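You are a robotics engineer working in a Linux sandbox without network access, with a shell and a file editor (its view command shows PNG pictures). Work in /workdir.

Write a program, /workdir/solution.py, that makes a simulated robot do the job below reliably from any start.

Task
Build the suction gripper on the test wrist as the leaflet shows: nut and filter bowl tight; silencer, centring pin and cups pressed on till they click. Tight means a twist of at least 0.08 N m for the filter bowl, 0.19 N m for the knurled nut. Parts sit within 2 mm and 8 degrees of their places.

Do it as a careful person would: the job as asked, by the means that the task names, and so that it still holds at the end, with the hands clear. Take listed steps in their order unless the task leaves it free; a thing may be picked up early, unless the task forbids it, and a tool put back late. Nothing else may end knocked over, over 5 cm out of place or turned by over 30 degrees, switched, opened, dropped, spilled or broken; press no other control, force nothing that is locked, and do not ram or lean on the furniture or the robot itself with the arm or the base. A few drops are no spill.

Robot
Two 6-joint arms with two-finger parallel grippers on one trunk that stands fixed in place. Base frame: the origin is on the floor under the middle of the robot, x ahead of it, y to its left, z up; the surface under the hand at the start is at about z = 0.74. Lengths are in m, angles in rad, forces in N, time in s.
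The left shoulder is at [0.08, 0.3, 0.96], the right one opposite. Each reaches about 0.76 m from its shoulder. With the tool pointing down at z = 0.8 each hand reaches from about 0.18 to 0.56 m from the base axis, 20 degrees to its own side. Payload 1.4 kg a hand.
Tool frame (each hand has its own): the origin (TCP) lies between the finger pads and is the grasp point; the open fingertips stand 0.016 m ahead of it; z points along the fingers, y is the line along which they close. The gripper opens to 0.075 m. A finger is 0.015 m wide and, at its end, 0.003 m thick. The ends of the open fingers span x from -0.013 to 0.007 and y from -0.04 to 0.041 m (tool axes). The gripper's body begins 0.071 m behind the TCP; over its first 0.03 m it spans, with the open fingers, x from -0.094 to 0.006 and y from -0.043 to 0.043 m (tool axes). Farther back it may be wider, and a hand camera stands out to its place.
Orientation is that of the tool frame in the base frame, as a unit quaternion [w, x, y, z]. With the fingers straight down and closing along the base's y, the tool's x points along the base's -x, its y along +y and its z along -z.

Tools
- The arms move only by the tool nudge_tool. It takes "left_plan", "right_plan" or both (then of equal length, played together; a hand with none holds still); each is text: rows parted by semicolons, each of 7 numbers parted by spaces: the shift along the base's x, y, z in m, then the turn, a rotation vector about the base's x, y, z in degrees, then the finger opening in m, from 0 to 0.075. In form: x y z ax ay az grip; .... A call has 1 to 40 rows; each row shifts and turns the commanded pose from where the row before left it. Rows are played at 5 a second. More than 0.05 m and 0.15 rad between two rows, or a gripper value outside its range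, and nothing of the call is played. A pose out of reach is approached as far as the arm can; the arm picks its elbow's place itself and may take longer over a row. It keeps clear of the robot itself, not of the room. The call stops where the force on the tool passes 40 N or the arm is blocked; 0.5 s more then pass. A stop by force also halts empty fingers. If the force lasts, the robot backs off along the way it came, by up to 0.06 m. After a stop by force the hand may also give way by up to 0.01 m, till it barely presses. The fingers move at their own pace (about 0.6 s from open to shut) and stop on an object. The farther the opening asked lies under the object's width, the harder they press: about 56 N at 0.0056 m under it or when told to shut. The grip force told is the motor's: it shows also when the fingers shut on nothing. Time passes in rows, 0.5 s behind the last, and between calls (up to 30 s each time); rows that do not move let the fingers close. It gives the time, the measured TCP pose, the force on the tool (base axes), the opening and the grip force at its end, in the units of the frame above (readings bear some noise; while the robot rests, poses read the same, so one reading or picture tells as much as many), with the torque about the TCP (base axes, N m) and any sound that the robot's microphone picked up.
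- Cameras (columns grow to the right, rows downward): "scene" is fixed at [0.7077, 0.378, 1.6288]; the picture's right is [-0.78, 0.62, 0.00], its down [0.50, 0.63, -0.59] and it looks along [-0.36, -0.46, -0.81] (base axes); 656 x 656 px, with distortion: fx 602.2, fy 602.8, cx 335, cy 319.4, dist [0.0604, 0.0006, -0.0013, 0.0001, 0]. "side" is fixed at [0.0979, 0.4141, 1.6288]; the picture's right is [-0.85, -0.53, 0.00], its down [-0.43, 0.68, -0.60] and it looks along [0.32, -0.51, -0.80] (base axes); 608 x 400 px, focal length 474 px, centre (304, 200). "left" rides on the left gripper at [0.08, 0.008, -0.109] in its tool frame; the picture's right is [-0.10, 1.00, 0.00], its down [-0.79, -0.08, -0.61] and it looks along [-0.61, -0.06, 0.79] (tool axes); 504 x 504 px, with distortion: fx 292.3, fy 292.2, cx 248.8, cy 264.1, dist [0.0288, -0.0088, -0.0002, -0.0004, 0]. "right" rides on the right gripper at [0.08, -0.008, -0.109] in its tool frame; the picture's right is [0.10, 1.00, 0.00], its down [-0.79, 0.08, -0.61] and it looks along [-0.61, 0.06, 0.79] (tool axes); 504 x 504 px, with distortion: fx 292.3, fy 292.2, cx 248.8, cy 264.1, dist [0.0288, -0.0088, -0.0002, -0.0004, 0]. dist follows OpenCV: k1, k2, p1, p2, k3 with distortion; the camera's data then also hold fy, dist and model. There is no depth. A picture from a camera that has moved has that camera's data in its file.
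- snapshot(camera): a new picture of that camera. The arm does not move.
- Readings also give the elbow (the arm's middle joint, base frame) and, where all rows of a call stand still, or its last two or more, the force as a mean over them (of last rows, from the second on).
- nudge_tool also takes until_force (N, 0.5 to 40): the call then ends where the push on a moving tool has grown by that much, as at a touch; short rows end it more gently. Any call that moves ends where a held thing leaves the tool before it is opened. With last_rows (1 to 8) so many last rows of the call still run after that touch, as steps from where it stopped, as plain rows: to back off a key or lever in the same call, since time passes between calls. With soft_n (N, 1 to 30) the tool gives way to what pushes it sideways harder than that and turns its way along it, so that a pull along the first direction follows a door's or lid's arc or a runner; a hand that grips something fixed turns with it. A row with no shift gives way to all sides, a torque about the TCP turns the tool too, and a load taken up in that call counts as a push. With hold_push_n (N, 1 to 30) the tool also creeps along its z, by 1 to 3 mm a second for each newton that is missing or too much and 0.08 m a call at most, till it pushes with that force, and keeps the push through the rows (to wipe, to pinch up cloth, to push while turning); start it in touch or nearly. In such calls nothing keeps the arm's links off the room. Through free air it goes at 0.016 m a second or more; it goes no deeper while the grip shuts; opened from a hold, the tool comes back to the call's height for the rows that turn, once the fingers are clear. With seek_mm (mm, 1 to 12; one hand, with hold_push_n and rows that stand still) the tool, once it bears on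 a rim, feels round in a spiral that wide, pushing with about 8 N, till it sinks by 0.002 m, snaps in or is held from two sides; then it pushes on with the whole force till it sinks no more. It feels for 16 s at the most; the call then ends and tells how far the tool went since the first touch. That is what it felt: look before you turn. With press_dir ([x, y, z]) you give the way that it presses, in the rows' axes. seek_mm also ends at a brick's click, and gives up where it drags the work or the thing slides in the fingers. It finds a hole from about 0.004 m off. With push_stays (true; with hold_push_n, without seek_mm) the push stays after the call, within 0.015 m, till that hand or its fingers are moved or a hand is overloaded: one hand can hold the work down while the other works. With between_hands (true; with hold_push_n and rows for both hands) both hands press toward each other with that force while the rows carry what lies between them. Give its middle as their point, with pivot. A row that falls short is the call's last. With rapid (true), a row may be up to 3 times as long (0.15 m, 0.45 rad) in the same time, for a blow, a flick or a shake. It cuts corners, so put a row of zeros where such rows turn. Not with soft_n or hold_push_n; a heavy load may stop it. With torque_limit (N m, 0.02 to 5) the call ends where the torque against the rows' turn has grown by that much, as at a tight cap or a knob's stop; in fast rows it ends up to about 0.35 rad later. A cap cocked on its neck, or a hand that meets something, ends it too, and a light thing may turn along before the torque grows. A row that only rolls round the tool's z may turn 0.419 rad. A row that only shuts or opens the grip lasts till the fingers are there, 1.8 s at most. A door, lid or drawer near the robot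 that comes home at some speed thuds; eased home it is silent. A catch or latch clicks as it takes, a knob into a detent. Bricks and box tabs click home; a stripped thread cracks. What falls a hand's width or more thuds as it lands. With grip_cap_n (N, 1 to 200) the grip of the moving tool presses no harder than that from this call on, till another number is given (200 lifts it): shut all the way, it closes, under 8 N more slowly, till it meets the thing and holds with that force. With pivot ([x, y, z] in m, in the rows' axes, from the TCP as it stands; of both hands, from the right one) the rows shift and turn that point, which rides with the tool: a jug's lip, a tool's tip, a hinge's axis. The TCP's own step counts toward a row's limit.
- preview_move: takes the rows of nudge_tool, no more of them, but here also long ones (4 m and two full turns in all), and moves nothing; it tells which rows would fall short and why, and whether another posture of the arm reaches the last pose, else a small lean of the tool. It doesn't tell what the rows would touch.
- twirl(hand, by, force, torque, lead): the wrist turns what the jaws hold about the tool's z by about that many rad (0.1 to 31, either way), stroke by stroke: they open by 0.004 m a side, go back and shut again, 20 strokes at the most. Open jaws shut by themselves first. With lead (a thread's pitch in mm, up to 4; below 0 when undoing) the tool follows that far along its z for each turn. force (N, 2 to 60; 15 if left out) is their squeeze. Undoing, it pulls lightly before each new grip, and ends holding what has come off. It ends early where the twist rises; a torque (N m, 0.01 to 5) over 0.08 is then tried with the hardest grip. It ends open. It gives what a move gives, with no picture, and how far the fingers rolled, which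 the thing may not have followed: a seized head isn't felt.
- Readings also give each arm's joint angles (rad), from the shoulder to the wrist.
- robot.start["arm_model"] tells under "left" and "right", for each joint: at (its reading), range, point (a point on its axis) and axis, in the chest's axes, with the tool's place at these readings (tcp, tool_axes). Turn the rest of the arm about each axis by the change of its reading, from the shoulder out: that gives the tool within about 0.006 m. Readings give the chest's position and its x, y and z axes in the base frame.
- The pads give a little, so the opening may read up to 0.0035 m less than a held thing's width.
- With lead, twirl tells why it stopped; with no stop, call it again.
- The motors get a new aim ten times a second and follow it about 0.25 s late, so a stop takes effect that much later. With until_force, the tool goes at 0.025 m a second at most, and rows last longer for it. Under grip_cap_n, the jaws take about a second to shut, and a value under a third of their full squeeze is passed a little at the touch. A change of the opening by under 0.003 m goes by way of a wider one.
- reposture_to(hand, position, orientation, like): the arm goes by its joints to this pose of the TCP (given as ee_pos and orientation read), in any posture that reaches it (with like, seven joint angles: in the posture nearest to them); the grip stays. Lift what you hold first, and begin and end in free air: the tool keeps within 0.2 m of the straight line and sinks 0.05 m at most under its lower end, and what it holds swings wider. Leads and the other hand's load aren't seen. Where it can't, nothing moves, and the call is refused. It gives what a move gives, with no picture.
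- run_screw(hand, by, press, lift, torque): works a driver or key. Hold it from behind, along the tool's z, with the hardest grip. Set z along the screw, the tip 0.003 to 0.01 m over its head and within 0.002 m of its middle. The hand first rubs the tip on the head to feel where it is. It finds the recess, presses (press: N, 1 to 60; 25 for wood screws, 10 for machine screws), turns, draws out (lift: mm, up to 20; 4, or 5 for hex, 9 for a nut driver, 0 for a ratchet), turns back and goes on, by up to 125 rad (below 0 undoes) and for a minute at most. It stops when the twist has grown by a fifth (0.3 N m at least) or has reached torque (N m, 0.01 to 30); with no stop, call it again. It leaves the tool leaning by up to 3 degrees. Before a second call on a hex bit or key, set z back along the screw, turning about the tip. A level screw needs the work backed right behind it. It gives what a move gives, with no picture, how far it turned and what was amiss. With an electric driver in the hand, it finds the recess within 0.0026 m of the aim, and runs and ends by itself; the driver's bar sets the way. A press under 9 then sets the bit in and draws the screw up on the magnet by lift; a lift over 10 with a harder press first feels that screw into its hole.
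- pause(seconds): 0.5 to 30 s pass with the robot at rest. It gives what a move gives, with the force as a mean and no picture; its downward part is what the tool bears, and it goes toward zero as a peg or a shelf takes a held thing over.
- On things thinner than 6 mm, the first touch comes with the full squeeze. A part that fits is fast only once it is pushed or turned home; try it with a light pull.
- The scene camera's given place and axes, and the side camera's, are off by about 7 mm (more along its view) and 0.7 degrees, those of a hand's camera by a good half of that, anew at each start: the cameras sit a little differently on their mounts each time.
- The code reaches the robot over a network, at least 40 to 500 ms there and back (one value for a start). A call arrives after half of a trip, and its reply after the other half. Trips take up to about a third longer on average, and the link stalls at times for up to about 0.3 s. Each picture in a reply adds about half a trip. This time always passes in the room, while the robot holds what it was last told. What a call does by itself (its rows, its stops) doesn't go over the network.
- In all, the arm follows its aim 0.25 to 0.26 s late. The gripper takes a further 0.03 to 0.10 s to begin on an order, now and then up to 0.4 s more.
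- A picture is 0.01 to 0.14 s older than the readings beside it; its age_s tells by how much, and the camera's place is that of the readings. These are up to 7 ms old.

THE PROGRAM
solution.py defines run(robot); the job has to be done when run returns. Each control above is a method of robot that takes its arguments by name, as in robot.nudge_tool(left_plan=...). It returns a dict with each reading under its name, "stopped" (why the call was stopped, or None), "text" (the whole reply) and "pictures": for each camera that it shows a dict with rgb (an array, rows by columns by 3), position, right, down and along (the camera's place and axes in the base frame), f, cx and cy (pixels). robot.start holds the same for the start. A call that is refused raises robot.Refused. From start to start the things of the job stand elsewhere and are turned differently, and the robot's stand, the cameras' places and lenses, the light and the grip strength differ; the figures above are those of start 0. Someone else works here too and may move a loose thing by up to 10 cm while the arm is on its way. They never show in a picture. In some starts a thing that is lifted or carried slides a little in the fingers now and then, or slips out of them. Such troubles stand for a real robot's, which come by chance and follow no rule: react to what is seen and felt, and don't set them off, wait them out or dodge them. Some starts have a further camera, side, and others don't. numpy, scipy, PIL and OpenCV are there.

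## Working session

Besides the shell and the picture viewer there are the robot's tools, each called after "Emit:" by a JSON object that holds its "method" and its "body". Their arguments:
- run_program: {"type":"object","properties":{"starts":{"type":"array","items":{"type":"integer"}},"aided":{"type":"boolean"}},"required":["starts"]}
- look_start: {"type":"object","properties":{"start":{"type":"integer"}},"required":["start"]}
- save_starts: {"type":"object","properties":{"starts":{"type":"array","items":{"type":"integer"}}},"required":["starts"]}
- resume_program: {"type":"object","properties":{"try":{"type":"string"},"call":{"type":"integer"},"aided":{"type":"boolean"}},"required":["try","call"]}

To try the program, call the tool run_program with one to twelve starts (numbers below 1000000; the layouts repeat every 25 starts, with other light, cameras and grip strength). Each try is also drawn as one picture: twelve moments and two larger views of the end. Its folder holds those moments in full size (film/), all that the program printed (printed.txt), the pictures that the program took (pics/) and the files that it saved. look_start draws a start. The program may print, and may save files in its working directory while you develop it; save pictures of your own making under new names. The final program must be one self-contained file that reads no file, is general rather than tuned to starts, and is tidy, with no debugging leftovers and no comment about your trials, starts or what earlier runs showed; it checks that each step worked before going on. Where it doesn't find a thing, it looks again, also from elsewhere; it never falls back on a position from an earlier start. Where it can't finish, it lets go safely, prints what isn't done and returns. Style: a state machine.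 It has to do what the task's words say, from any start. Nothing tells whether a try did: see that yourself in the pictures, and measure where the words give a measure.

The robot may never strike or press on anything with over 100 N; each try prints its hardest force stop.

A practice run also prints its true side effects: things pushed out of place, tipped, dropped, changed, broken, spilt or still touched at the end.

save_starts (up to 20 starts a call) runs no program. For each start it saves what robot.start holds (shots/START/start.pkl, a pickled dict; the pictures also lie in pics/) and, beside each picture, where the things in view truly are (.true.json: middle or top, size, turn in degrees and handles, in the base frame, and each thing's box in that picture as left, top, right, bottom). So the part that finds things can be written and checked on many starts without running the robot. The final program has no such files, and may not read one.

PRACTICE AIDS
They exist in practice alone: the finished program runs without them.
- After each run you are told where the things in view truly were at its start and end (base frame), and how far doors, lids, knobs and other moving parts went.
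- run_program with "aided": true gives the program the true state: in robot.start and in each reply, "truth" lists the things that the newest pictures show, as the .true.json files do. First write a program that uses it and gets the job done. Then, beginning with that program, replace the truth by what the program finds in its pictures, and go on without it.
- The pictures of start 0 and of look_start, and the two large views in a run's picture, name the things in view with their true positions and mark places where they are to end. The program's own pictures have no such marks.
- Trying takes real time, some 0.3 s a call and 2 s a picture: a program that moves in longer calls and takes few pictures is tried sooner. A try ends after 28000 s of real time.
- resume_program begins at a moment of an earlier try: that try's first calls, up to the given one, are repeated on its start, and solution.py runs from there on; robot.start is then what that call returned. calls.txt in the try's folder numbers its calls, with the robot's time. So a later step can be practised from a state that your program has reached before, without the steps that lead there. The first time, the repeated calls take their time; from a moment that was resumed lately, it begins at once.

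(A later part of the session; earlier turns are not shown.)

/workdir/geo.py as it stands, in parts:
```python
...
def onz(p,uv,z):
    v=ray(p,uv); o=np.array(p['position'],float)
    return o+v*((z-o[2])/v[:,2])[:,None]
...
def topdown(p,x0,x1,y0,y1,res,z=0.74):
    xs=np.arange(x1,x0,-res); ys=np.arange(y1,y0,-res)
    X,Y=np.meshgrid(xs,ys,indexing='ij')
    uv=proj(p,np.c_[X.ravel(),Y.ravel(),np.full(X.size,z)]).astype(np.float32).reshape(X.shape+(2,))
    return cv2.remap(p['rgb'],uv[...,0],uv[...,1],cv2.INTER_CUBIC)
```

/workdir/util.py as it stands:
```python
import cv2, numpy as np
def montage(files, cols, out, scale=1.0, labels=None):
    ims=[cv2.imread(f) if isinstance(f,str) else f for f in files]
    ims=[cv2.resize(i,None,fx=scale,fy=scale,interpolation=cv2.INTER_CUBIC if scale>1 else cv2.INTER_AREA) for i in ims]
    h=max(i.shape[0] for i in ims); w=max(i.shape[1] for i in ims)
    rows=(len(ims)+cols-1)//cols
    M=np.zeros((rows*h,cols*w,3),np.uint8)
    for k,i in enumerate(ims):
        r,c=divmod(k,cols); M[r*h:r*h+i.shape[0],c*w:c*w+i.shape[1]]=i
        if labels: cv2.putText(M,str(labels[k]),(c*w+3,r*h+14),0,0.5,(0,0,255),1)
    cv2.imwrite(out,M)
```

View /workdir/v/m2.png

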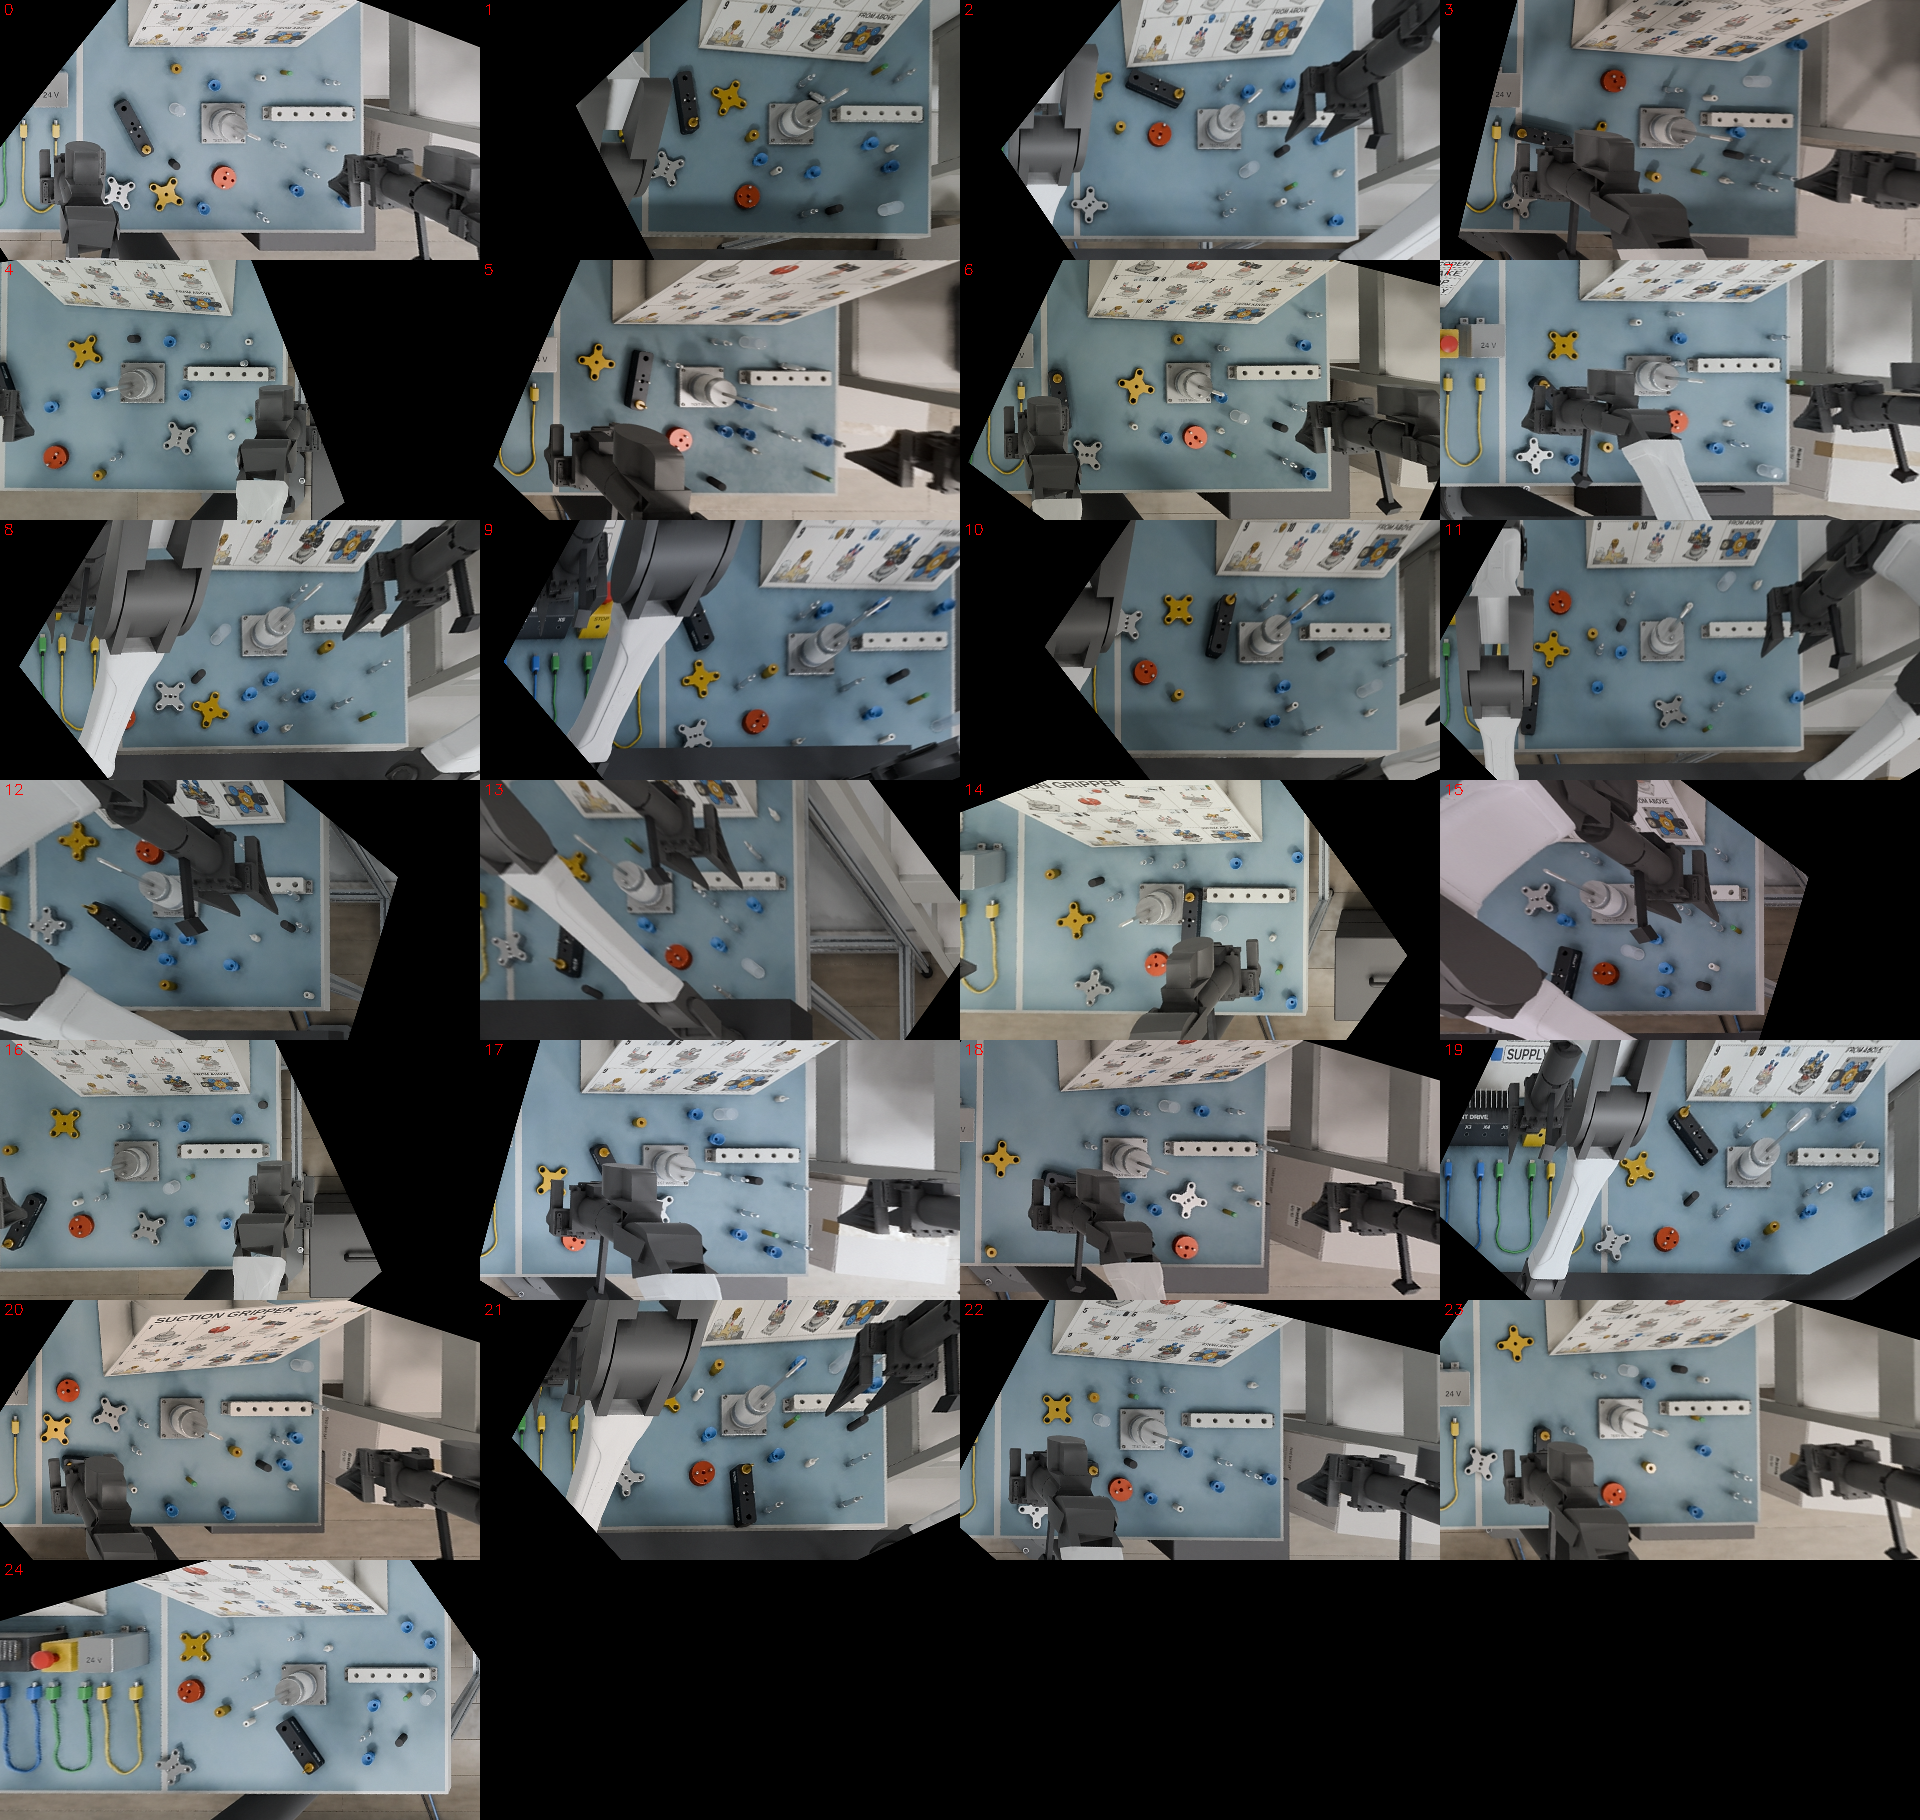

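```bash
cd /workdir; cat > xlib.py <<'E'
import numpy as np, cv2, pickle, time
from scipy.spatial.transform import Rotation as Rot
def qR(q): return Rot.from_quat([q[1],q[2],q[3],q[0]]).as_matrix()
DOWN=np.diag([-1.,1.,-1.])
def Rz(a): return Rot.from_euler('z',a,degrees=True).as_matrix()
def Ry(a): return Rot.from_euler('y',a,degrees=True).as_matrix()
def Rx(a): return Rot.from_euler('x',a,degrees=True).as_matrix()
class Arm:
    def __init__(s,robot,h):
        s.r=robot;s.h=h;s.last=robot.start
        s.p=np.array(s.last[h+'_ee_pos']);s.R=qR(s.last[h+'_orientation']);s.g=0.075
    def rows(s,p,R,step=0.04,astep=0.14):
        d=np.array(p)-s.p; rv=Rot.from_matrix(R@s.R.T).as_rotvec()
        n=max(1,int(np.ceil(max(np.linalg.norm(d)/step,np.linalg.norm(rv)/astep))))
        return [np.r_[d/n,np.degrees(rv)/n,s.g]]*n
    def play(s,rows,**k):
        txt='; '.join(' '.join('%.6f'%v for v in r) for r in rows)
        s.last=s.r.nudge_tool(**{s.h+'_plan':txt},**k)
        for r in rows:
            s.p=s.p+r[:3]; s.R=Rot.from_rotvec(np.radians(r[3:6])).as_matrix()@s.R
        return s.last
    def go(s,p,R=None,g=None,step=0.04,still=0,**k):
        if g is not None: s.g=g
        rows=s.rows(p,s.R if R is None else R,step)+[np.r_[np.zeros(6),s.g]]*still
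        return s.play(rows,**k)
    def pos(s): return np.array(s.last[s.h+'_ee_pos'])
    def rot(s): return qR(s.last[s.h+'_orientation'])
    def show(s,tag=''):
        l=s.last;h=s.h
        print(tag,'t',l['time'],'pos',l[h+'_ee_pos'],'err',np.round((s.pos()-s.p)*1000,1),'rerr',np.round(Rot.from_matrix(s.rot()@s.R.T).as_rotvec(degrees=True),1),'F',l[h+'_force'],'T',l[h+'_wrist_torque'],'op',l[h+'_opening'],l[h+'_finger_force'],'stop',l['stopped'],list(l.get('pictures',{})))
E
cat xlib.py > solution.py; cat >> solution.py <<'E'
def run(robot):
    a=Arm(robot,'right')
    a.go([0.42,-0.3,0.98],DOWN); a.show(); print(a.last['text']); print(a.last.keys())
    R=Ry(-42)@DOWN
    n=np.array([-0.866,0,0.5]); up=np.array([0.5,0,0.866])
    for v in (0.06,0.15,0.23):
      for y in ((-0.2,-0.1,0.0,0.09) if v!=0.15 else (0.09,0.0,-0.1,-0.2)):
        tgt=np.array([0.69,y,0.74])+up*v
        cam=tgt+n*0.17
        p=cam-R@np.array([0.08,-0.008,-0.109])
        a.go(p,R); a.show()
        t=time.time(); r=robot.snapshot(camera='right'); 
    print(r['text'],r.keys())
E
```

```text
(no output)
```

Emit:
{"method": "run_program", "body": {"starts": [0], "aided": true}}

```text
start 0: the program ran to its end; ended at 20 s after 25 calls; force stops 0; side effects: none; picture: runs/004_start0/film.png
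truly, at the start (base frame, m): coupling middle [0.359, -0.104, 0.749], turned -17.0 degrees; ejector body middle [0.483, 0.121, 0.762], turned 28.0 degrees; nozzle cartridge middle [0.62, -0.254, 0.755], turned 34.0 degrees; filter element middle [0.607, -0.194, 0.75], turned 73.0 degrees; manifold middle [0.322, 0.158, 0.746], turned -104.0 degrees; keeper plate middle [0.317, 0.039, 0.744], turned 16.0 degrees; cup stem middle [0.446, -0.23, 0.762], turned 52.0 degrees; cup stem middle [0.269, -0.188, 0.762], turned -63.0 degrees; cup stem middle [0.375, -0.309, 0.762], turned -76.0 degrees; cup stem middle [0.598, -0.359, 0.762], turned -78.0 degrees; silencer middle [0.394, 0.022, 0.754], turned -41.0 degrees; filter bowl middle [0.529, 0.015, 0.757], turned -60.0 degrees; knurled nut middle [0.629, 0.018, 0.751], turned -9.0 degrees; centring pin middle [0.432, -0.371, 0.752], turned 14.0 degrees; suction cup middle [0.305, -0.399, 0.751], turned -151.0 degrees; suction cup middle [0.589, -0.075, 0.751], turned -111.0 degrees
truly, at the end (base frame, m): coupling middle [0.359, -0.104, 0.749], turned -17.0 degrees; ejector body middle [0.483, 0.121, 0.762], turned 28.0 degrees; nozzle cartridge middle [0.62, -0.254, 0.755], turned 34.0 degrees; filter element middle [0.607, -0.194, 0.75], turned 73.0 degrees; manifold middle [0.322, 0.158, 0.746], turned -104.0 degrees; keeper plate middle [0.317, 0.039, 0.744], turned 16.0 degrees; cup stem middle [0.446, -0.23, 0.762], turned 52.0 degrees; cup stem middle [0.269, -0.188, 0.762], turned -63.0 degrees; cup stem middle [0.375, -0.309, 0.762], turned -76.0 degrees; cup stem middle [0.598, -0.359, 0.762], turned -78.0 degrees; silencer middle [0.394, 0.022, 0.754], turned -41.0 degrees; filter bowl middle [0.529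, 0.015, 0.757], turned -60.0 degrees; knurled nut middle [0.629, 0.018, 0.751], turned -9.0 degrees; centring pin middle [0.432, -0.371, 0.752], turned 14.0 degrees; suction cup middle [0.305, -0.399, 0.751], turned -151.0 degrees; suction cup middle [0.589, -0.075, 0.751], turned -111.0 degrees
right joints allow a turn about the tool's z of: [2.094, -2.094]
chest position: [-0.0001, -0.0, 0.96]
chest axes: [[1.0, 0.0, 0.0], [0.0, 1.0, 0.0], [0.0, 0.0, 1.0]]
dict_keys(['stopped', 'text', 'time', 'left_ee_pos', 'left_orientation', 'left_force', 'left_wrist_torque', 'left_opening', 'left_finger_force', 'left_joint angles', 'left_elbow', 'right_ee_pos', 'right_orientation', 'right_force', 'right_wrist_torque', 'right_opening', 'right_finger_force', 'right_joint angles', 'right_elbow', "right joints allow a turn about the tool's z of", 'chest position', 'chest axes', 'truth', 'pictures'])
 t 3.8 pos [0.6973, -0.1942, 0.8519] err [-7.9 -2.2  2.4] rerr [-0.1  1.8  0.8] F [-3.8, -1.2, 0.2] T [-0.05, 0.11, 0.06] op 0.0752 0.0 stop None []
 t 5.0 pos [0.709, -0.1902, 0.8647] err [  3.8 -98.2  15.2] rerr [ 0.5 -2.   0.4] F [-3.0, 0.1, 1.5] T [0.0, -0.07, 0.06] op 0.0752 0.0 stop None []
 t 6.2 pos [0.7013, -0.1784, 0.8514] err [  -3.9 -186.4    1.9] rerr [0.2 0.1 0.8] F [0.4, 0.1, -0.1] T [-0.05, 0.05, 0.1] op 0.0752 0.1 stop None []
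 t 7.4 pos [0.699, -0.1695, 0.85] err [  -6.2 -267.5    0.5] rerr [0.1 0.1 0.7] F [-3.2, -0.3, 1.0] T [-0.04, -0.03, 0.09] op 0.0752 0.0 stop None []
 t 8.7 pos [0.699, -0.169, 0.8507] err [ -51.2 -267.   -76.7] rerr [0.2 0.1 0.6] F [-2.9, -0.4, 0.0] T [0.03, -0.01, 0.1] op 0.0752 0.1 stop None []
 t 10.2 pos [0.6953, -0.2627, 0.8363] err [ -54.9 -270.7  -91.1] rerr [-0.3  1.6 -2.2] F [8.0, -0.8, -0.9] T [0.07, 0.09, -0.03] op 0.0752 0.1 stop None []
 t 11.8 pos [0.693, -0.364, 0.8338] err [ -57.2 -272.   -93.6] rerr [ 0.   2.  -2.6] F [-4.2, -1.1, -1.7] T [0.12, 0.05, -0.06] op 0.0752 0.1 stop None []
 t 13.4 pos [0.7036, -0.4462, 0.8675] err [ -46.6 -254.2  -59.9] rerr [-0.8 -2.7 -2.1] F [-3.6, 0.0, 1.0] T [0.0, -0.11, -0.1] op 0.0752 0.0 stop None []
 t 14.6 pos [0.6973, -0.4416, 0.8528] err [ -92.9 -249.6 -143.9] rerr [ 0.  -0.3 -1.3] F [-4.1, 1.0, 0.7] T [-0.05, -0.12, -0.05] op 0.0752 0.0 stop None []
 t 16.2 pos [0.6901, -0.3317, 0.8279] err [-100.1 -239.7 -168.8] rerr [0.5 3.1 1.9] F [10.1, -0.1, -0.2] T [-0.11, 0.1, 0.06] op 0.0752 0.1 stop None []
 t 17.8 pos [0.6941, -0.2311, 0.8379] err [ -96.1 -239.1 -158.8] rerr [0.2 1.3 2. ] F [-4.4, 1.1, -1.5] T [-0.07, 0.02, 0.05] op 0.0752 0.1 stop None []
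 t 19.4 pos [0.7008, -0.1472, 0.8629] err [ -89.4 -245.2 -133.8] rerr [ 0.8 -2.2  1.9] F [-2.4, 0.9, 0.7] T [-0.05, -0.12, 0.04] op 0.0752 0.0 stop None []
taken dict_keys(['stopped', 'text', 'taken', 'truth', 'pictures'])
```

```bash
cd /workdir; ls -R runs/004_start0 | head -70; head -40 runs/004_start0/printed.txt; cat runs/004_start0/calls.txt | cut -c1-250 | head
```

```text
runs/004_start0:
calls.txt
film
film.png
pics
printed.txt
solution.py

runs/004_start0/film:
00_0s.png
01_0s.png
02_5s.png
03_5s.png
04_5s.png
05_10s.png
06_10s.png
07_16s.png
08_16s.png
09_16s.png
10_20s.png
11_20s.png

runs/004_start0/pics:
000_left.json
000_left.png
000_right.json
000_right.png
000_scene.json
000_scene.png
000_side.json
000_side.png
003_right.json
003_right.png
006_right.json
006_right.png
008_right.json
008_right.png
010_right.json
010_right.png
012_right.json
012_right.png
015_right.json
015_right.png
017_right.json
017_right.png
019_right.json
019_right.png
021_right.json
021_right.png
024_right.json
024_right.png
026_right.json
026_right.png
028_right.json
028_right.png
 t 1.3 pos [0.4302, -0.2999, 0.9818] err [10.2  0.1  1.8] rerr [-0.6 -3.9  0.9] F [-5.9, 0.0, -1.6] T [-0.03, -0.09, 0.03] op 0.0752 0.0 stop None []
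time: 1.3
left_ee_pos: [0.3971, 0.2976, 0.8838]
left_orientation: [0.003, 0.008, 1.0, -0.003]
left_force: [0.0, 0.3, 0.3]
left_wrist_torque: [-0.01, -0.01, -0.01]
left_opening: 0.075
left_finger_force: 0.1
left_joint angles: [0.005, 0.463, 0.0, 1.637, 1.037, 1.564, -0.01]
left_elbow: [0.1975, 0.2997, 1.194]
right_ee_pos: [0.4302, -0.2999, 0.9818]
right_orientation: [0.034, -0.008, 0.999, -0.005]
right_force: [-5.9, 0.0, -1.6]
right_wrist_torque: [-0.03, -0.09, 0.03]
right_opening: 0.0752
right_finger_force: 0.0
right_joint angles: [0.005, 0.506, 0.0, 1.171, 1.396, 1.58, -0.01]
right_elbow: [0.2083, -0.2996, 1.1918]
right joints allow a turn about the tool's z of: [2.094, -2.094]
chest position: [-0.0001, -0.0, 0.96]
chest axes: [[1.0, 0.0, 0.0], [0.0, 1.0, 0.0], [0.0, 0.0, 1.0]]
dict_keys(['stopped', 'text', 'time', 'left_ee_pos', 'left_orientation', 'left_force', 'left_wrist_torque', 'left_opening', 'left_finger_force', 'left_joint angles', 'left_elbow', 'right_ee_pos', 'right_orientation', 'right_force', 'right_wrist_torque', 'right_opening', 'right_finger_force', 'right_joint angles', 'right_elbow', "right joints allow a turn about the tool's z of", 'chest position', 'chest axes', 'truth', 'pictures'])
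 t 3.8 pos [0.6973, -0.1942, 0.8519] err [-7.9 -2.2  2.4] rerr [-0.1  1.8  0.8] F [-3.8, -1.2, 0.2] T [-0.05, 0.11, 0.06] op 0.0752 0.0 stop None []
 t 5.0 pos [0.709, -0.1902, 0.8647] err [  3.8 -98.2  15.2] rerr [ 0.5 -2.   0.4] F [-3.0, 0.1, 1.5] T [0.0, -0.07, 0.06] op 0.0752 0.0 stop None []
 t 6.2 pos [0.7013, -0.1784, 0.8514] err [  -3.9 -186.4    1.9] rerr [0.2 0.1 0.8] F [0.4, 0.1, -0.1] T [-0.05, 0.05, 0.1] op 0.0752 0.1 stop None []
 t 7.4 pos [0.699, -0.1695, 0.85] err [  -6.2 -267.5    0.5] rerr [0.1 0.1 0.7] F [-3.2, -0.3, 1.0] T [-0.04, -0.03, 0.09] op 0.0752 0.0 stop None []
 t 8.7 pos [0.699, -0.169, 0.8507] err [ -51.2 -267.   -76.7] rerr [0.2 0.1 0.6] F [-2.9, -0.4, 0.0] T [0.03, -0.01, 0.1] op 0.0752 0.1 stop None []
 t 10.2 pos [0.6953, -0.2627, 0.8363] err [ -54.9 -270.7  -91.1] rerr [-0.3  1.6 -2.2] F [8.0, -0.8, -0.9] T [0.07, 0.09, -0.03] op 0.0752 0.1 stop None []
 t 11.8 pos [0.693, -0.364, 0.8338] err [ -57.2 -272.   -93.6] rerr [ 0.   2.  -2.6] F [-4.2, -1.1, -1.7] T [0.12, 0.05, -0.06] op 0.0752 0.1 stop None []
 t 13.4 pos [0.7036, -0.4462, 0.8675] err [ -46.6 -254.2  -59.9] rerr [-0.8 -2.7 -2.1] F [-3.6, 0.0, 1.0] T [0.0, -0.11, -0.1] op 0.0752 0.0 stop None []
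 t 14.6 pos [0.6973, -0.4416, 0.8528] err [ -92.9 -249.6 -143.9] rerr [ 0.  -0.3 -1.3] F [-4.1, 1.0, 0.7] T [-0.05, -0.12, -0.05] op 0.0752 0.0 stop None []
 t 16.2 pos [0.6901, -0.3317, 0.8279] err [-100.1 -239.7 -168.8] rerr [0.5 3.1 1.9] F [10.1, -0.1, -0.2] T [-0.11, 0.1, 0.06] op 0.0752 0.1 stop None []
 t 17.8 pos [0.6941, -0.2311, 0.8379] err [ -96.1 -239.1 -158.8] rerr [0.2 1.3 2. ] F [-4.4, 1.1, -1.5] T [-0.07, 0.02, 0.05] op 0.0752 0.1 stop None []
 t 19.4 pos [0.7008, -0.1472, 0.8629] err [ -89.4 -245.2 -133.8] rerr [ 0.8 -2.2  1.9] F [-2.4, 0.9, 0.7] T [-0.05, -0.12, 0.04] op 0.0752 0.0 stop None []
taken dict_keys(['stopped', 'text', 'taken', 'truth', 'pictures'])
1 1.3 s nudge_tool
2 3.8 s nudge_tool
3 4.0 s snapshot
4 5.0 s nudge_tool
5 5.2 s snapshot
6 6.2 s nudge_tool
7 6.4 s snapshot
8 7.4 s nudge_tool
9 7.7 s snapshot
10 8.7 s nudge_tool
```

View /workdir/runs/004_start0/film.png

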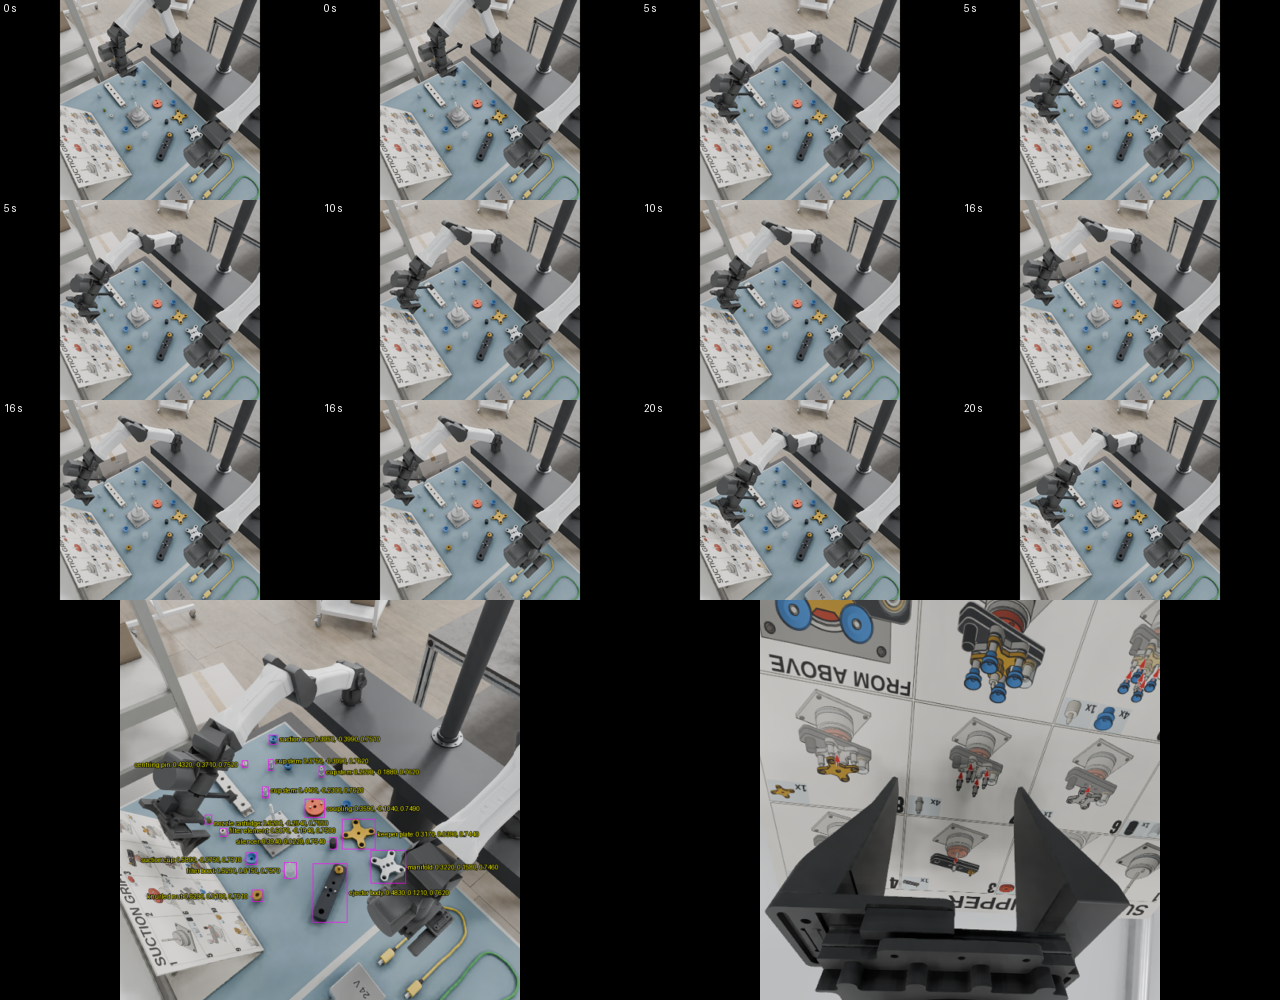

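```bash
cd /workdir; cat >> xlib.py <<'E'
class Kin:
    def __init__(s,start,h):
        m=start['arm_model'][h]; idx=[0,1,3,4,5,6]
        c=np.array(start['chest position']); A=np.array(start['chest axes']).T
        s.at=np.array(m['at'])[idx]; s.lim=np.array(m['range'])[idx]
        s.pt=np.array(m['point'])[idx]@A.T+c; ax=np.array(m['axis'])[idx]@A.T; s.ax=ax/np.linalg.norm(ax,axis=1,keepdims=True)
        s.tcp=A@np.array(m['tcp'])+c; s.R0=Rot.from_matrix(A@np.array(m['tool_axes']).T).as_matrix()
    def fk(s,q):
        R=np.eye(3);t=np.zeros(3);P=[];W=[]
        for i in range(6):
            P.append(R@s.pt[i]+t);W.append(R@s.ax[i])
            r=cv2.Rodrigues(s.ax[i]*(q[i]-s.at[i]))[0]
            t=t+R@(s.pt[i]-r@s.pt[i]);R=R@r
        p=R@s.tcp+t;P=np.array(P);W=np.array(W)
        J=np.r_[np.cross(W,p-P).T,W.T]
        return p,R@s.R0,J,P
    def ik(s,p,R,q=None,margin=0.0):
        q=s.at.copy() if q is None else np.array(q,float)
        for it in range(80):
            a,b,J,_=s.fk(q); e=np.r_[p-a,cv2.Rodrigues(R@b.T)[0].ravel()*0.2]
            if np.linalg.norm(e)<1e-5: break
            J=J*np.array([1,1,1,.2,.2,.2])[:,None]
            dq=J.T@np.linalg.solve(J@J.T+1e-4*np.eye(6)*min(1,np.linalg.norm(e)*20+0.01),e)
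            dq*=min(1,0.4/np.abs(dq).max())
            q=np.clip(q+dq,s.lim[:,0]+margin,s.lim[:,1]-margin)
        return q,np.linalg.norm(e)
E
python3 -c "
from xlib import *
d=pickle.load(open('shots/0/start.pkl','rb'))
k=Kin(d,'right')
np.set_printoptions(precision=3,suppress=True)
print(k.fk(np.array([0.005, 0.506, 1.171, 1.396, 1.58, -0.01]))[:2])
for z in (0.76,0.82,0.88,0.92):
  for tilt in (0,15,30,45,60):
    out=[]
    for yaw in (0,45,90,110):
      ok=[]
      for r in np.arange(0.1,0.8,0.005):
        q,e=k.ik(np.array([0.06+r,-0.3,z]),Ry(-tilt)@Rz(yaw)@DOWN)
        if e<1e-4: ok.append(r); ql=q
      out.append((round(ok[0],3),round(ok[-1],3)) if ok else None)
    print(z,tilt,[tuple(map(float,o)) if o else o for o in out],ql)
"
```

```text
(array([ 0.43 , -0.3  ,  0.982]), array([[-0.998, -0.014,  0.069],
       [-0.015,  1.   , -0.009],
       [-0.068, -0.01 , -0.998]]))
0.76 0 [(0.1, 0.49), (0.1, 0.5), (0.1, 0.53), (0.105, 0.545)] [ 0.078  1.389  0.451  1.301  1.571 -1.842]
0.76 15 [(0.115, 0.55), (0.125, 0.565), (0.155, 0.595), (0.17, 0.61)] [ 0.075  1.479  0.315  1.086  1.59  -1.848]
0.76 30 [(0.185, 0.615), (0.195, 0.625), (0.22, 0.65), (0.235, 0.665)] [ 0.073  1.471  0.441  0.706  1.607 -1.857]
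0.76 45 [(0.245, 0.675), (0.25, 0.68), (0.265, 0.7), (0.27, 0.71)] [ 0.071  1.537  0.471  0.349  1.621 -1.87 ]
0.76 60 [(0.315, 0.72), (0.1, 0.725), (0.1, 0.735), (0.1, 0.74)] [ 0.07   1.672  0.405  0.019  1.631 -1.885]
0.82 0 [(0.1, 0.48), (0.1, 0.49), (0.1, 0.52), (0.1, 0.535)] [ 0.079  1.244  0.504  1.393  1.571 -1.841]
0.82 15 [(0.1, 0.545), (0.1, 0.555), (0.1, 0.585), (0.1, 0.6)] [ 0.076  1.285  0.472  1.124  1.59  -1.847]
0.82 30 [(0.1, 0.61), (0.1, 0.62), (0.18, 0.645), (0.205, 0.66)] [ 0.073  1.33   0.489  0.799  1.607 -1.857]
0.82 45 [(0.22, 0.67), (0.235, 0.68), (0.265, 0.7), (0.28, 0.71)] [ 0.071  1.401  0.509  0.447  1.621 -1.87 ]
0.82 60 [(0.29, 0.72), (0.295, 0.725), (0.1, 0.74), (0.1, 0.745)] [ 0.07   1.511  0.494  0.091  1.631 -1.885]
0.88 0 [(0.1, 0.46), (0.1, 0.475), (0.1, 0.505), (0.1, 0.52)] [ 0.082  1.136  0.479  1.526  1.571 -1.838]
0.88 15 [(0.1, 0.525), (0.1, 0.54), (0.1, 0.57), (0.1, 0.585)] [ 0.078  1.153  0.494  1.234  1.591 -1.844]
0.88 30 [(0.1, 0.595), (0.1, 0.605), (0.1, 0.635), (0.1, 0.65)] [ 0.074  1.225  0.462  0.932  1.608 -1.855]
0.88 45 [(0.125, 0.66), (0.1, 0.67), (0.1, 0.695), (0.1, 0.705)] [ 0.072  1.296  0.484  0.577  1.621 -1.869]
0.88 60 [(0.24, 0.715), (0.1, 0.72), (0.1, 0.74), (0.1, 0.745)] [ 0.07   1.389  0.503  0.203  1.631 -1.885]
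0.92 0 [(0.1, 0.44), (0.1, 0.45), (0.1, 0.48), (0.1, 0.495)] [ 0.086  0.944  0.686  1.512  1.571 -1.834]
0.92 15 [(0.1, 0.51), (0.1, 0.525), (0.1, 0.555), (0.1, 0.575)] [ 0.08   1.156  0.324  1.4    1.591 -1.843]
0.92 30 [(0.1, 0.58), (0.1, 0.59), (0.1, 0.625), (0.1, 0.64)] [ 0.076  1.171  0.408  1.04   1.609 -1.854]
0.92 45 [(0.1, 0.645), (0.1, 0.66), (0.105, 0.685), (0.115, 0.7)] [ 0.072  1.277  0.364  0.717  1.622 -1.869]
0.92 60 [(0.17, 0.705), (0.13, 0.715), (0.12, 0.735), (0.1, 0.745)] [ 0.07   1.386  0.35   0.359  1.631 -1.885]
```

```bash
cd /workdir; python3 -c "
from geo import *
for s in (1,10,19):
  d=pickle.load(open(f'shots/{s}/start.pkl','rb'))
  cv2.imwrite(f'v/td{s}.png',topdown(d['pictures']['scene'],0.15,0.8,-0.75,0.45,0.001)[...,::-1])
d=pickle.load(open(f'shots/1/start.pkl','rb'))
print(onz(d['pictures']['scene'],[[82,404],[266,243]],0.74))
"
cat xlib.py > solution.py; cat >> solution.py <<'E'
def run(robot):
    a=Arm(robot,'right'); k=Kin(robot.start,'right')
    a.go(a.p+[0,0,0.06]); a.go([0.42,-0.3,0.96],Ry(-30)@DOWN); a.show()
    n=np.array([-0.866,0,0.5]); up=np.array([0.5,0,0.866])
    ys=[-0.15,-0.25,-0.35,-0.45]
    for v in (0.045,0.13,0.215):
      ys=ys[::-1]
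      for y in ys:
        tgt=np.array([0.675,y,0.74])+up*v
        best=None
        for dist in np.arange(0.13,0.35,0.01):
          for tilt in (45,55,65,35,75):
            az=np.degrees(np.arctan2(y+0.3,0.7))
            R=Rz(az)@Ry(-tilt)@DOWN
            dirn=R@np.array([-0.25,0.03,0.968])
            cam=tgt-dirn*dist
            p=cam-R@np.array([0.08,-0.008,-0.109])
            tip=p+R[:,2]*0.016
            if (tip-tgt)@n<0.045 or p[2]<0.83: continue
            q,e=k.ik(p+[0.015,0,0],R)
            if e<1e-4: best=(p,R); break
          if best: break
        print(dist,tilt)
        a.go(*best); a.show()
        r=robot.snapshot(camera='right')
E
```

```text
[[ 0.68545476 -0.09866187  0.74      ]
 [ 0.64328819 -0.50962971  0.74      ]]
```

Emit:
{"method": "run_program", "body": {"starts": [1]}}

```text
start 1: the program ran to its end; ended at 23 s after 26 calls; force stops 0; side effects: none; picture: runs/005_start1/film.png
truly, at the start (base frame, m): coupling middle [0.312, -0.195, 0.749], turned 180.0 degrees; ejector body middle [0.54, -0.04, 0.762], turned 9.0 degrees; nozzle cartridge middle [0.623, -0.51, 0.755], turned 47.0 degrees; filter element middle [0.375, -0.264, 0.75], turned 100.0 degrees; manifold middle [0.378, 0.006, 0.746], turned -112.0 degrees; keeper plate middle [0.556, -0.15, 0.744], turned -70.0 degrees; cup stem middle [0.589, -0.324, 0.762], turned -99.0 degrees; cup stem middle [0.269, -0.333, 0.762], turned -139.0 degrees; cup stem middle [0.604, -0.563, 0.762], turned -57.0 degrees; cup stem middle [0.559, -0.366, 0.747], turned 142.0 degrees; silencer middle [0.28, -0.404, 0.754], turned 102.0 degrees; filter bowl middle [0.283, -0.539, 0.757], turned 123.0 degrees; knurled nut middle [0.458, -0.2, 0.751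], turned -171.0 degrees; centring pin middle [0.434, -0.548, 0.752], turned -23.0 degrees; suction cup middle [0.4, -0.22, 0.751], turned -5.0 degrees; suction cup middle [0.441, -0.489, 0.751], turned -76.0 degrees
truly, at the end (base frame, m): coupling middle [0.312, -0.195, 0.749], turned 180.0 degrees; ejector body middle [0.54, -0.04, 0.762], turned 9.0 degrees; nozzle cartridge middle [0.623, -0.51, 0.755], turned 47.0 degrees; filter element middle [0.375, -0.264, 0.75], turned 100.0 degrees; manifold middle [0.378, 0.006, 0.746], turned -112.0 degrees; keeper plate middle [0.556, -0.15, 0.744], turned -70.0 degrees; cup stem middle [0.589, -0.324, 0.762], turned -99.0 degrees; cup stem middle [0.269, -0.333, 0.762], turned -139.0 degrees; cup stem middle [0.604, -0.563, 0.762], turned -57.0 degrees; cup stem middle [0.559, -0.366, 0.747], turned 142.0 degrees; silencer middle [0.28, -0.404, 0.754], turned 102.0 degrees; filter bowl middle [0.283, -0.539, 0.757], turned 123.0 degrees; knurled nut middle [0.458, -0.2, 0.751], turned -171.0 degrees; centring pin middle [0.434, -0.548, 0.752], turned -23.0 degrees; suction cup middle [0.4, -0.22, 0.751], turned -5.0 degrees; suction cup middle [0.441, -0.489, 0.751], turned -76.0 degrees
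 t 3.9 pos [0.408, -0.2965, 0.9578] err [-12.    3.5  -2.2] rerr [0.4 1.9 2. ] F [-4.5, 0.4, -2.5] T [-0.01, 0.08, 0.06] op 0.0753 0.1 stop None []
0.18000000000000005 55
 t 6.2 pos [0.6565, -0.4364, 0.8432] err [-8.9  4.1 -1.9] rerr [-0.1  2.1  0.3] F [-5.2, 0.6, 0.3] T [0.03, 0.1, 0.02] op 0.0753 0.0 stop None []
0.18000000000000005 55
 t 7.8 pos [0.6599, -0.3431, 0.8242] err [ -4.5   1.9 -20.9] rerr [0.1 2.7 0.4] F [8.0, 0.8, -2.2] T [-0.06, 0.1, -0.01] op 0.0753 0.1 stop None []
0.18000000000000005 55
 t 9.3 pos [0.6601, -0.2493, 0.827] err [ -3.9   0.5 -18.1] rerr [0.  2.  0.5] F [3.2, 1.1, -1.4] T [-0.09, 0.04, -0.01] op 0.0753 0.0 stop None []
0.18000000000000005 55
 t 10.9 pos [0.6645, -0.1525, 0.855] err [0.2 1.9 9.9] rerr [ 0.3 -1.3  0.8] F [-7.1, -2.4, 0.5] T [0.03, -0.11, 0.04] op 0.0753 0.1 stop None []
0.17000000000000004 75
 t 12.4 pos [0.6927, -0.1561, 0.8853] err [ -3.7   0.3 -17.9] rerr [-0.6  3.8 -0.1] F [5.1, 1.3, -1.6] T [0.04, 0.11, 0.0] op 0.0753 0.1 stop None []
0.17000000000000004 75
 t 14.0 pos [0.6959, -0.2497, 0.8847] err [ -0.    0.5 -18.5] rerr [ 0.   2.2 -0.3] F [6.4, 0.5, -1.6] T [0.01, 0.11, 0.0] op 0.0753 0.0 stop None []
0.17000000000000004 75
 t 15.5 pos [0.6946, -0.3424, 0.8832] err [ -1.8   1.6 -20. ] rerr [ 0.2  2.2 -0.3] F [4.0, -1.0, -2.3] T [0.06, 0.06, 0.03] op 0.0753 0.2 stop None []
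0.17000000000000004 75
 t 17.0 pos [0.6964, -0.435, 0.9077] err [-1.2  3.   4.5] rerr [-0.2 -0.8 -0.2] F [-5.1, 0.6, 0.4] T [0.03, -0.08, 0.04] op 0.0753 0.0 stop None []
0.17000000000000004 75
 t 18.6 pos [0.7413, -0.441, 1.0036] err [ 1.2 -3.  26.8] rerr [-0.9 -4.5 -0.1] F [-8.8, 1.0, 0.1] T [0.01, -0.01, -0.01] op 0.0753 0.1 stop None []
0.17000000000000004 75
 t 20.1 pos [0.7393, -0.3452, 0.955] err [  0.4  -1.2 -21.8] rerr [ 0.3  2.6 -0.3] F [8.8, 0.0, 0.8] T [0.0, 0.09, -0.08] op 0.0753 0.0 stop None []
0.17000000000000004 75
 t 21.6 pos [0.7372, -0.2509, 0.9538] err [ -1.2  -0.7 -23. ] rerr [-0.   2.4 -0.4] F [2.9, 0.7, -1.2] T [-0.04, 0.04, -0.08] op 0.0753 0.0 stop None []
0.17000000000000004 75
 t 23.1 pos [0.7377, -0.1585, 0.9936] err [-1.2 -2.1 16.8] rerr [ 0.8 -1.9 -0.8] F [-9.6, -1.1, -0.4] T [-0.05, -0.12, -0.08] op 0.0753 0.1 stop None []
```

```bash
cd /workdir; python3 -c "
from util import *
import glob
fs=sorted(glob.glob('runs/005_start1/pics/*_right.png'))[1:]
ims=[cv2.imread(f)[:300][::-1,::-1] for f in fs]
o=[8+3,8+2,8+1,8+0,4,5,6,7,3,2,1,0]
ims=[ims[i] for i in o]
montage(ims[0:4],2,'v/l1.png',scale=2);montage(ims[4:8],2,'v/l2.png',scale=2);montage(ims[8:12],2,'v/l3.png',scale=2)
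"
```

```text
(no output)
```

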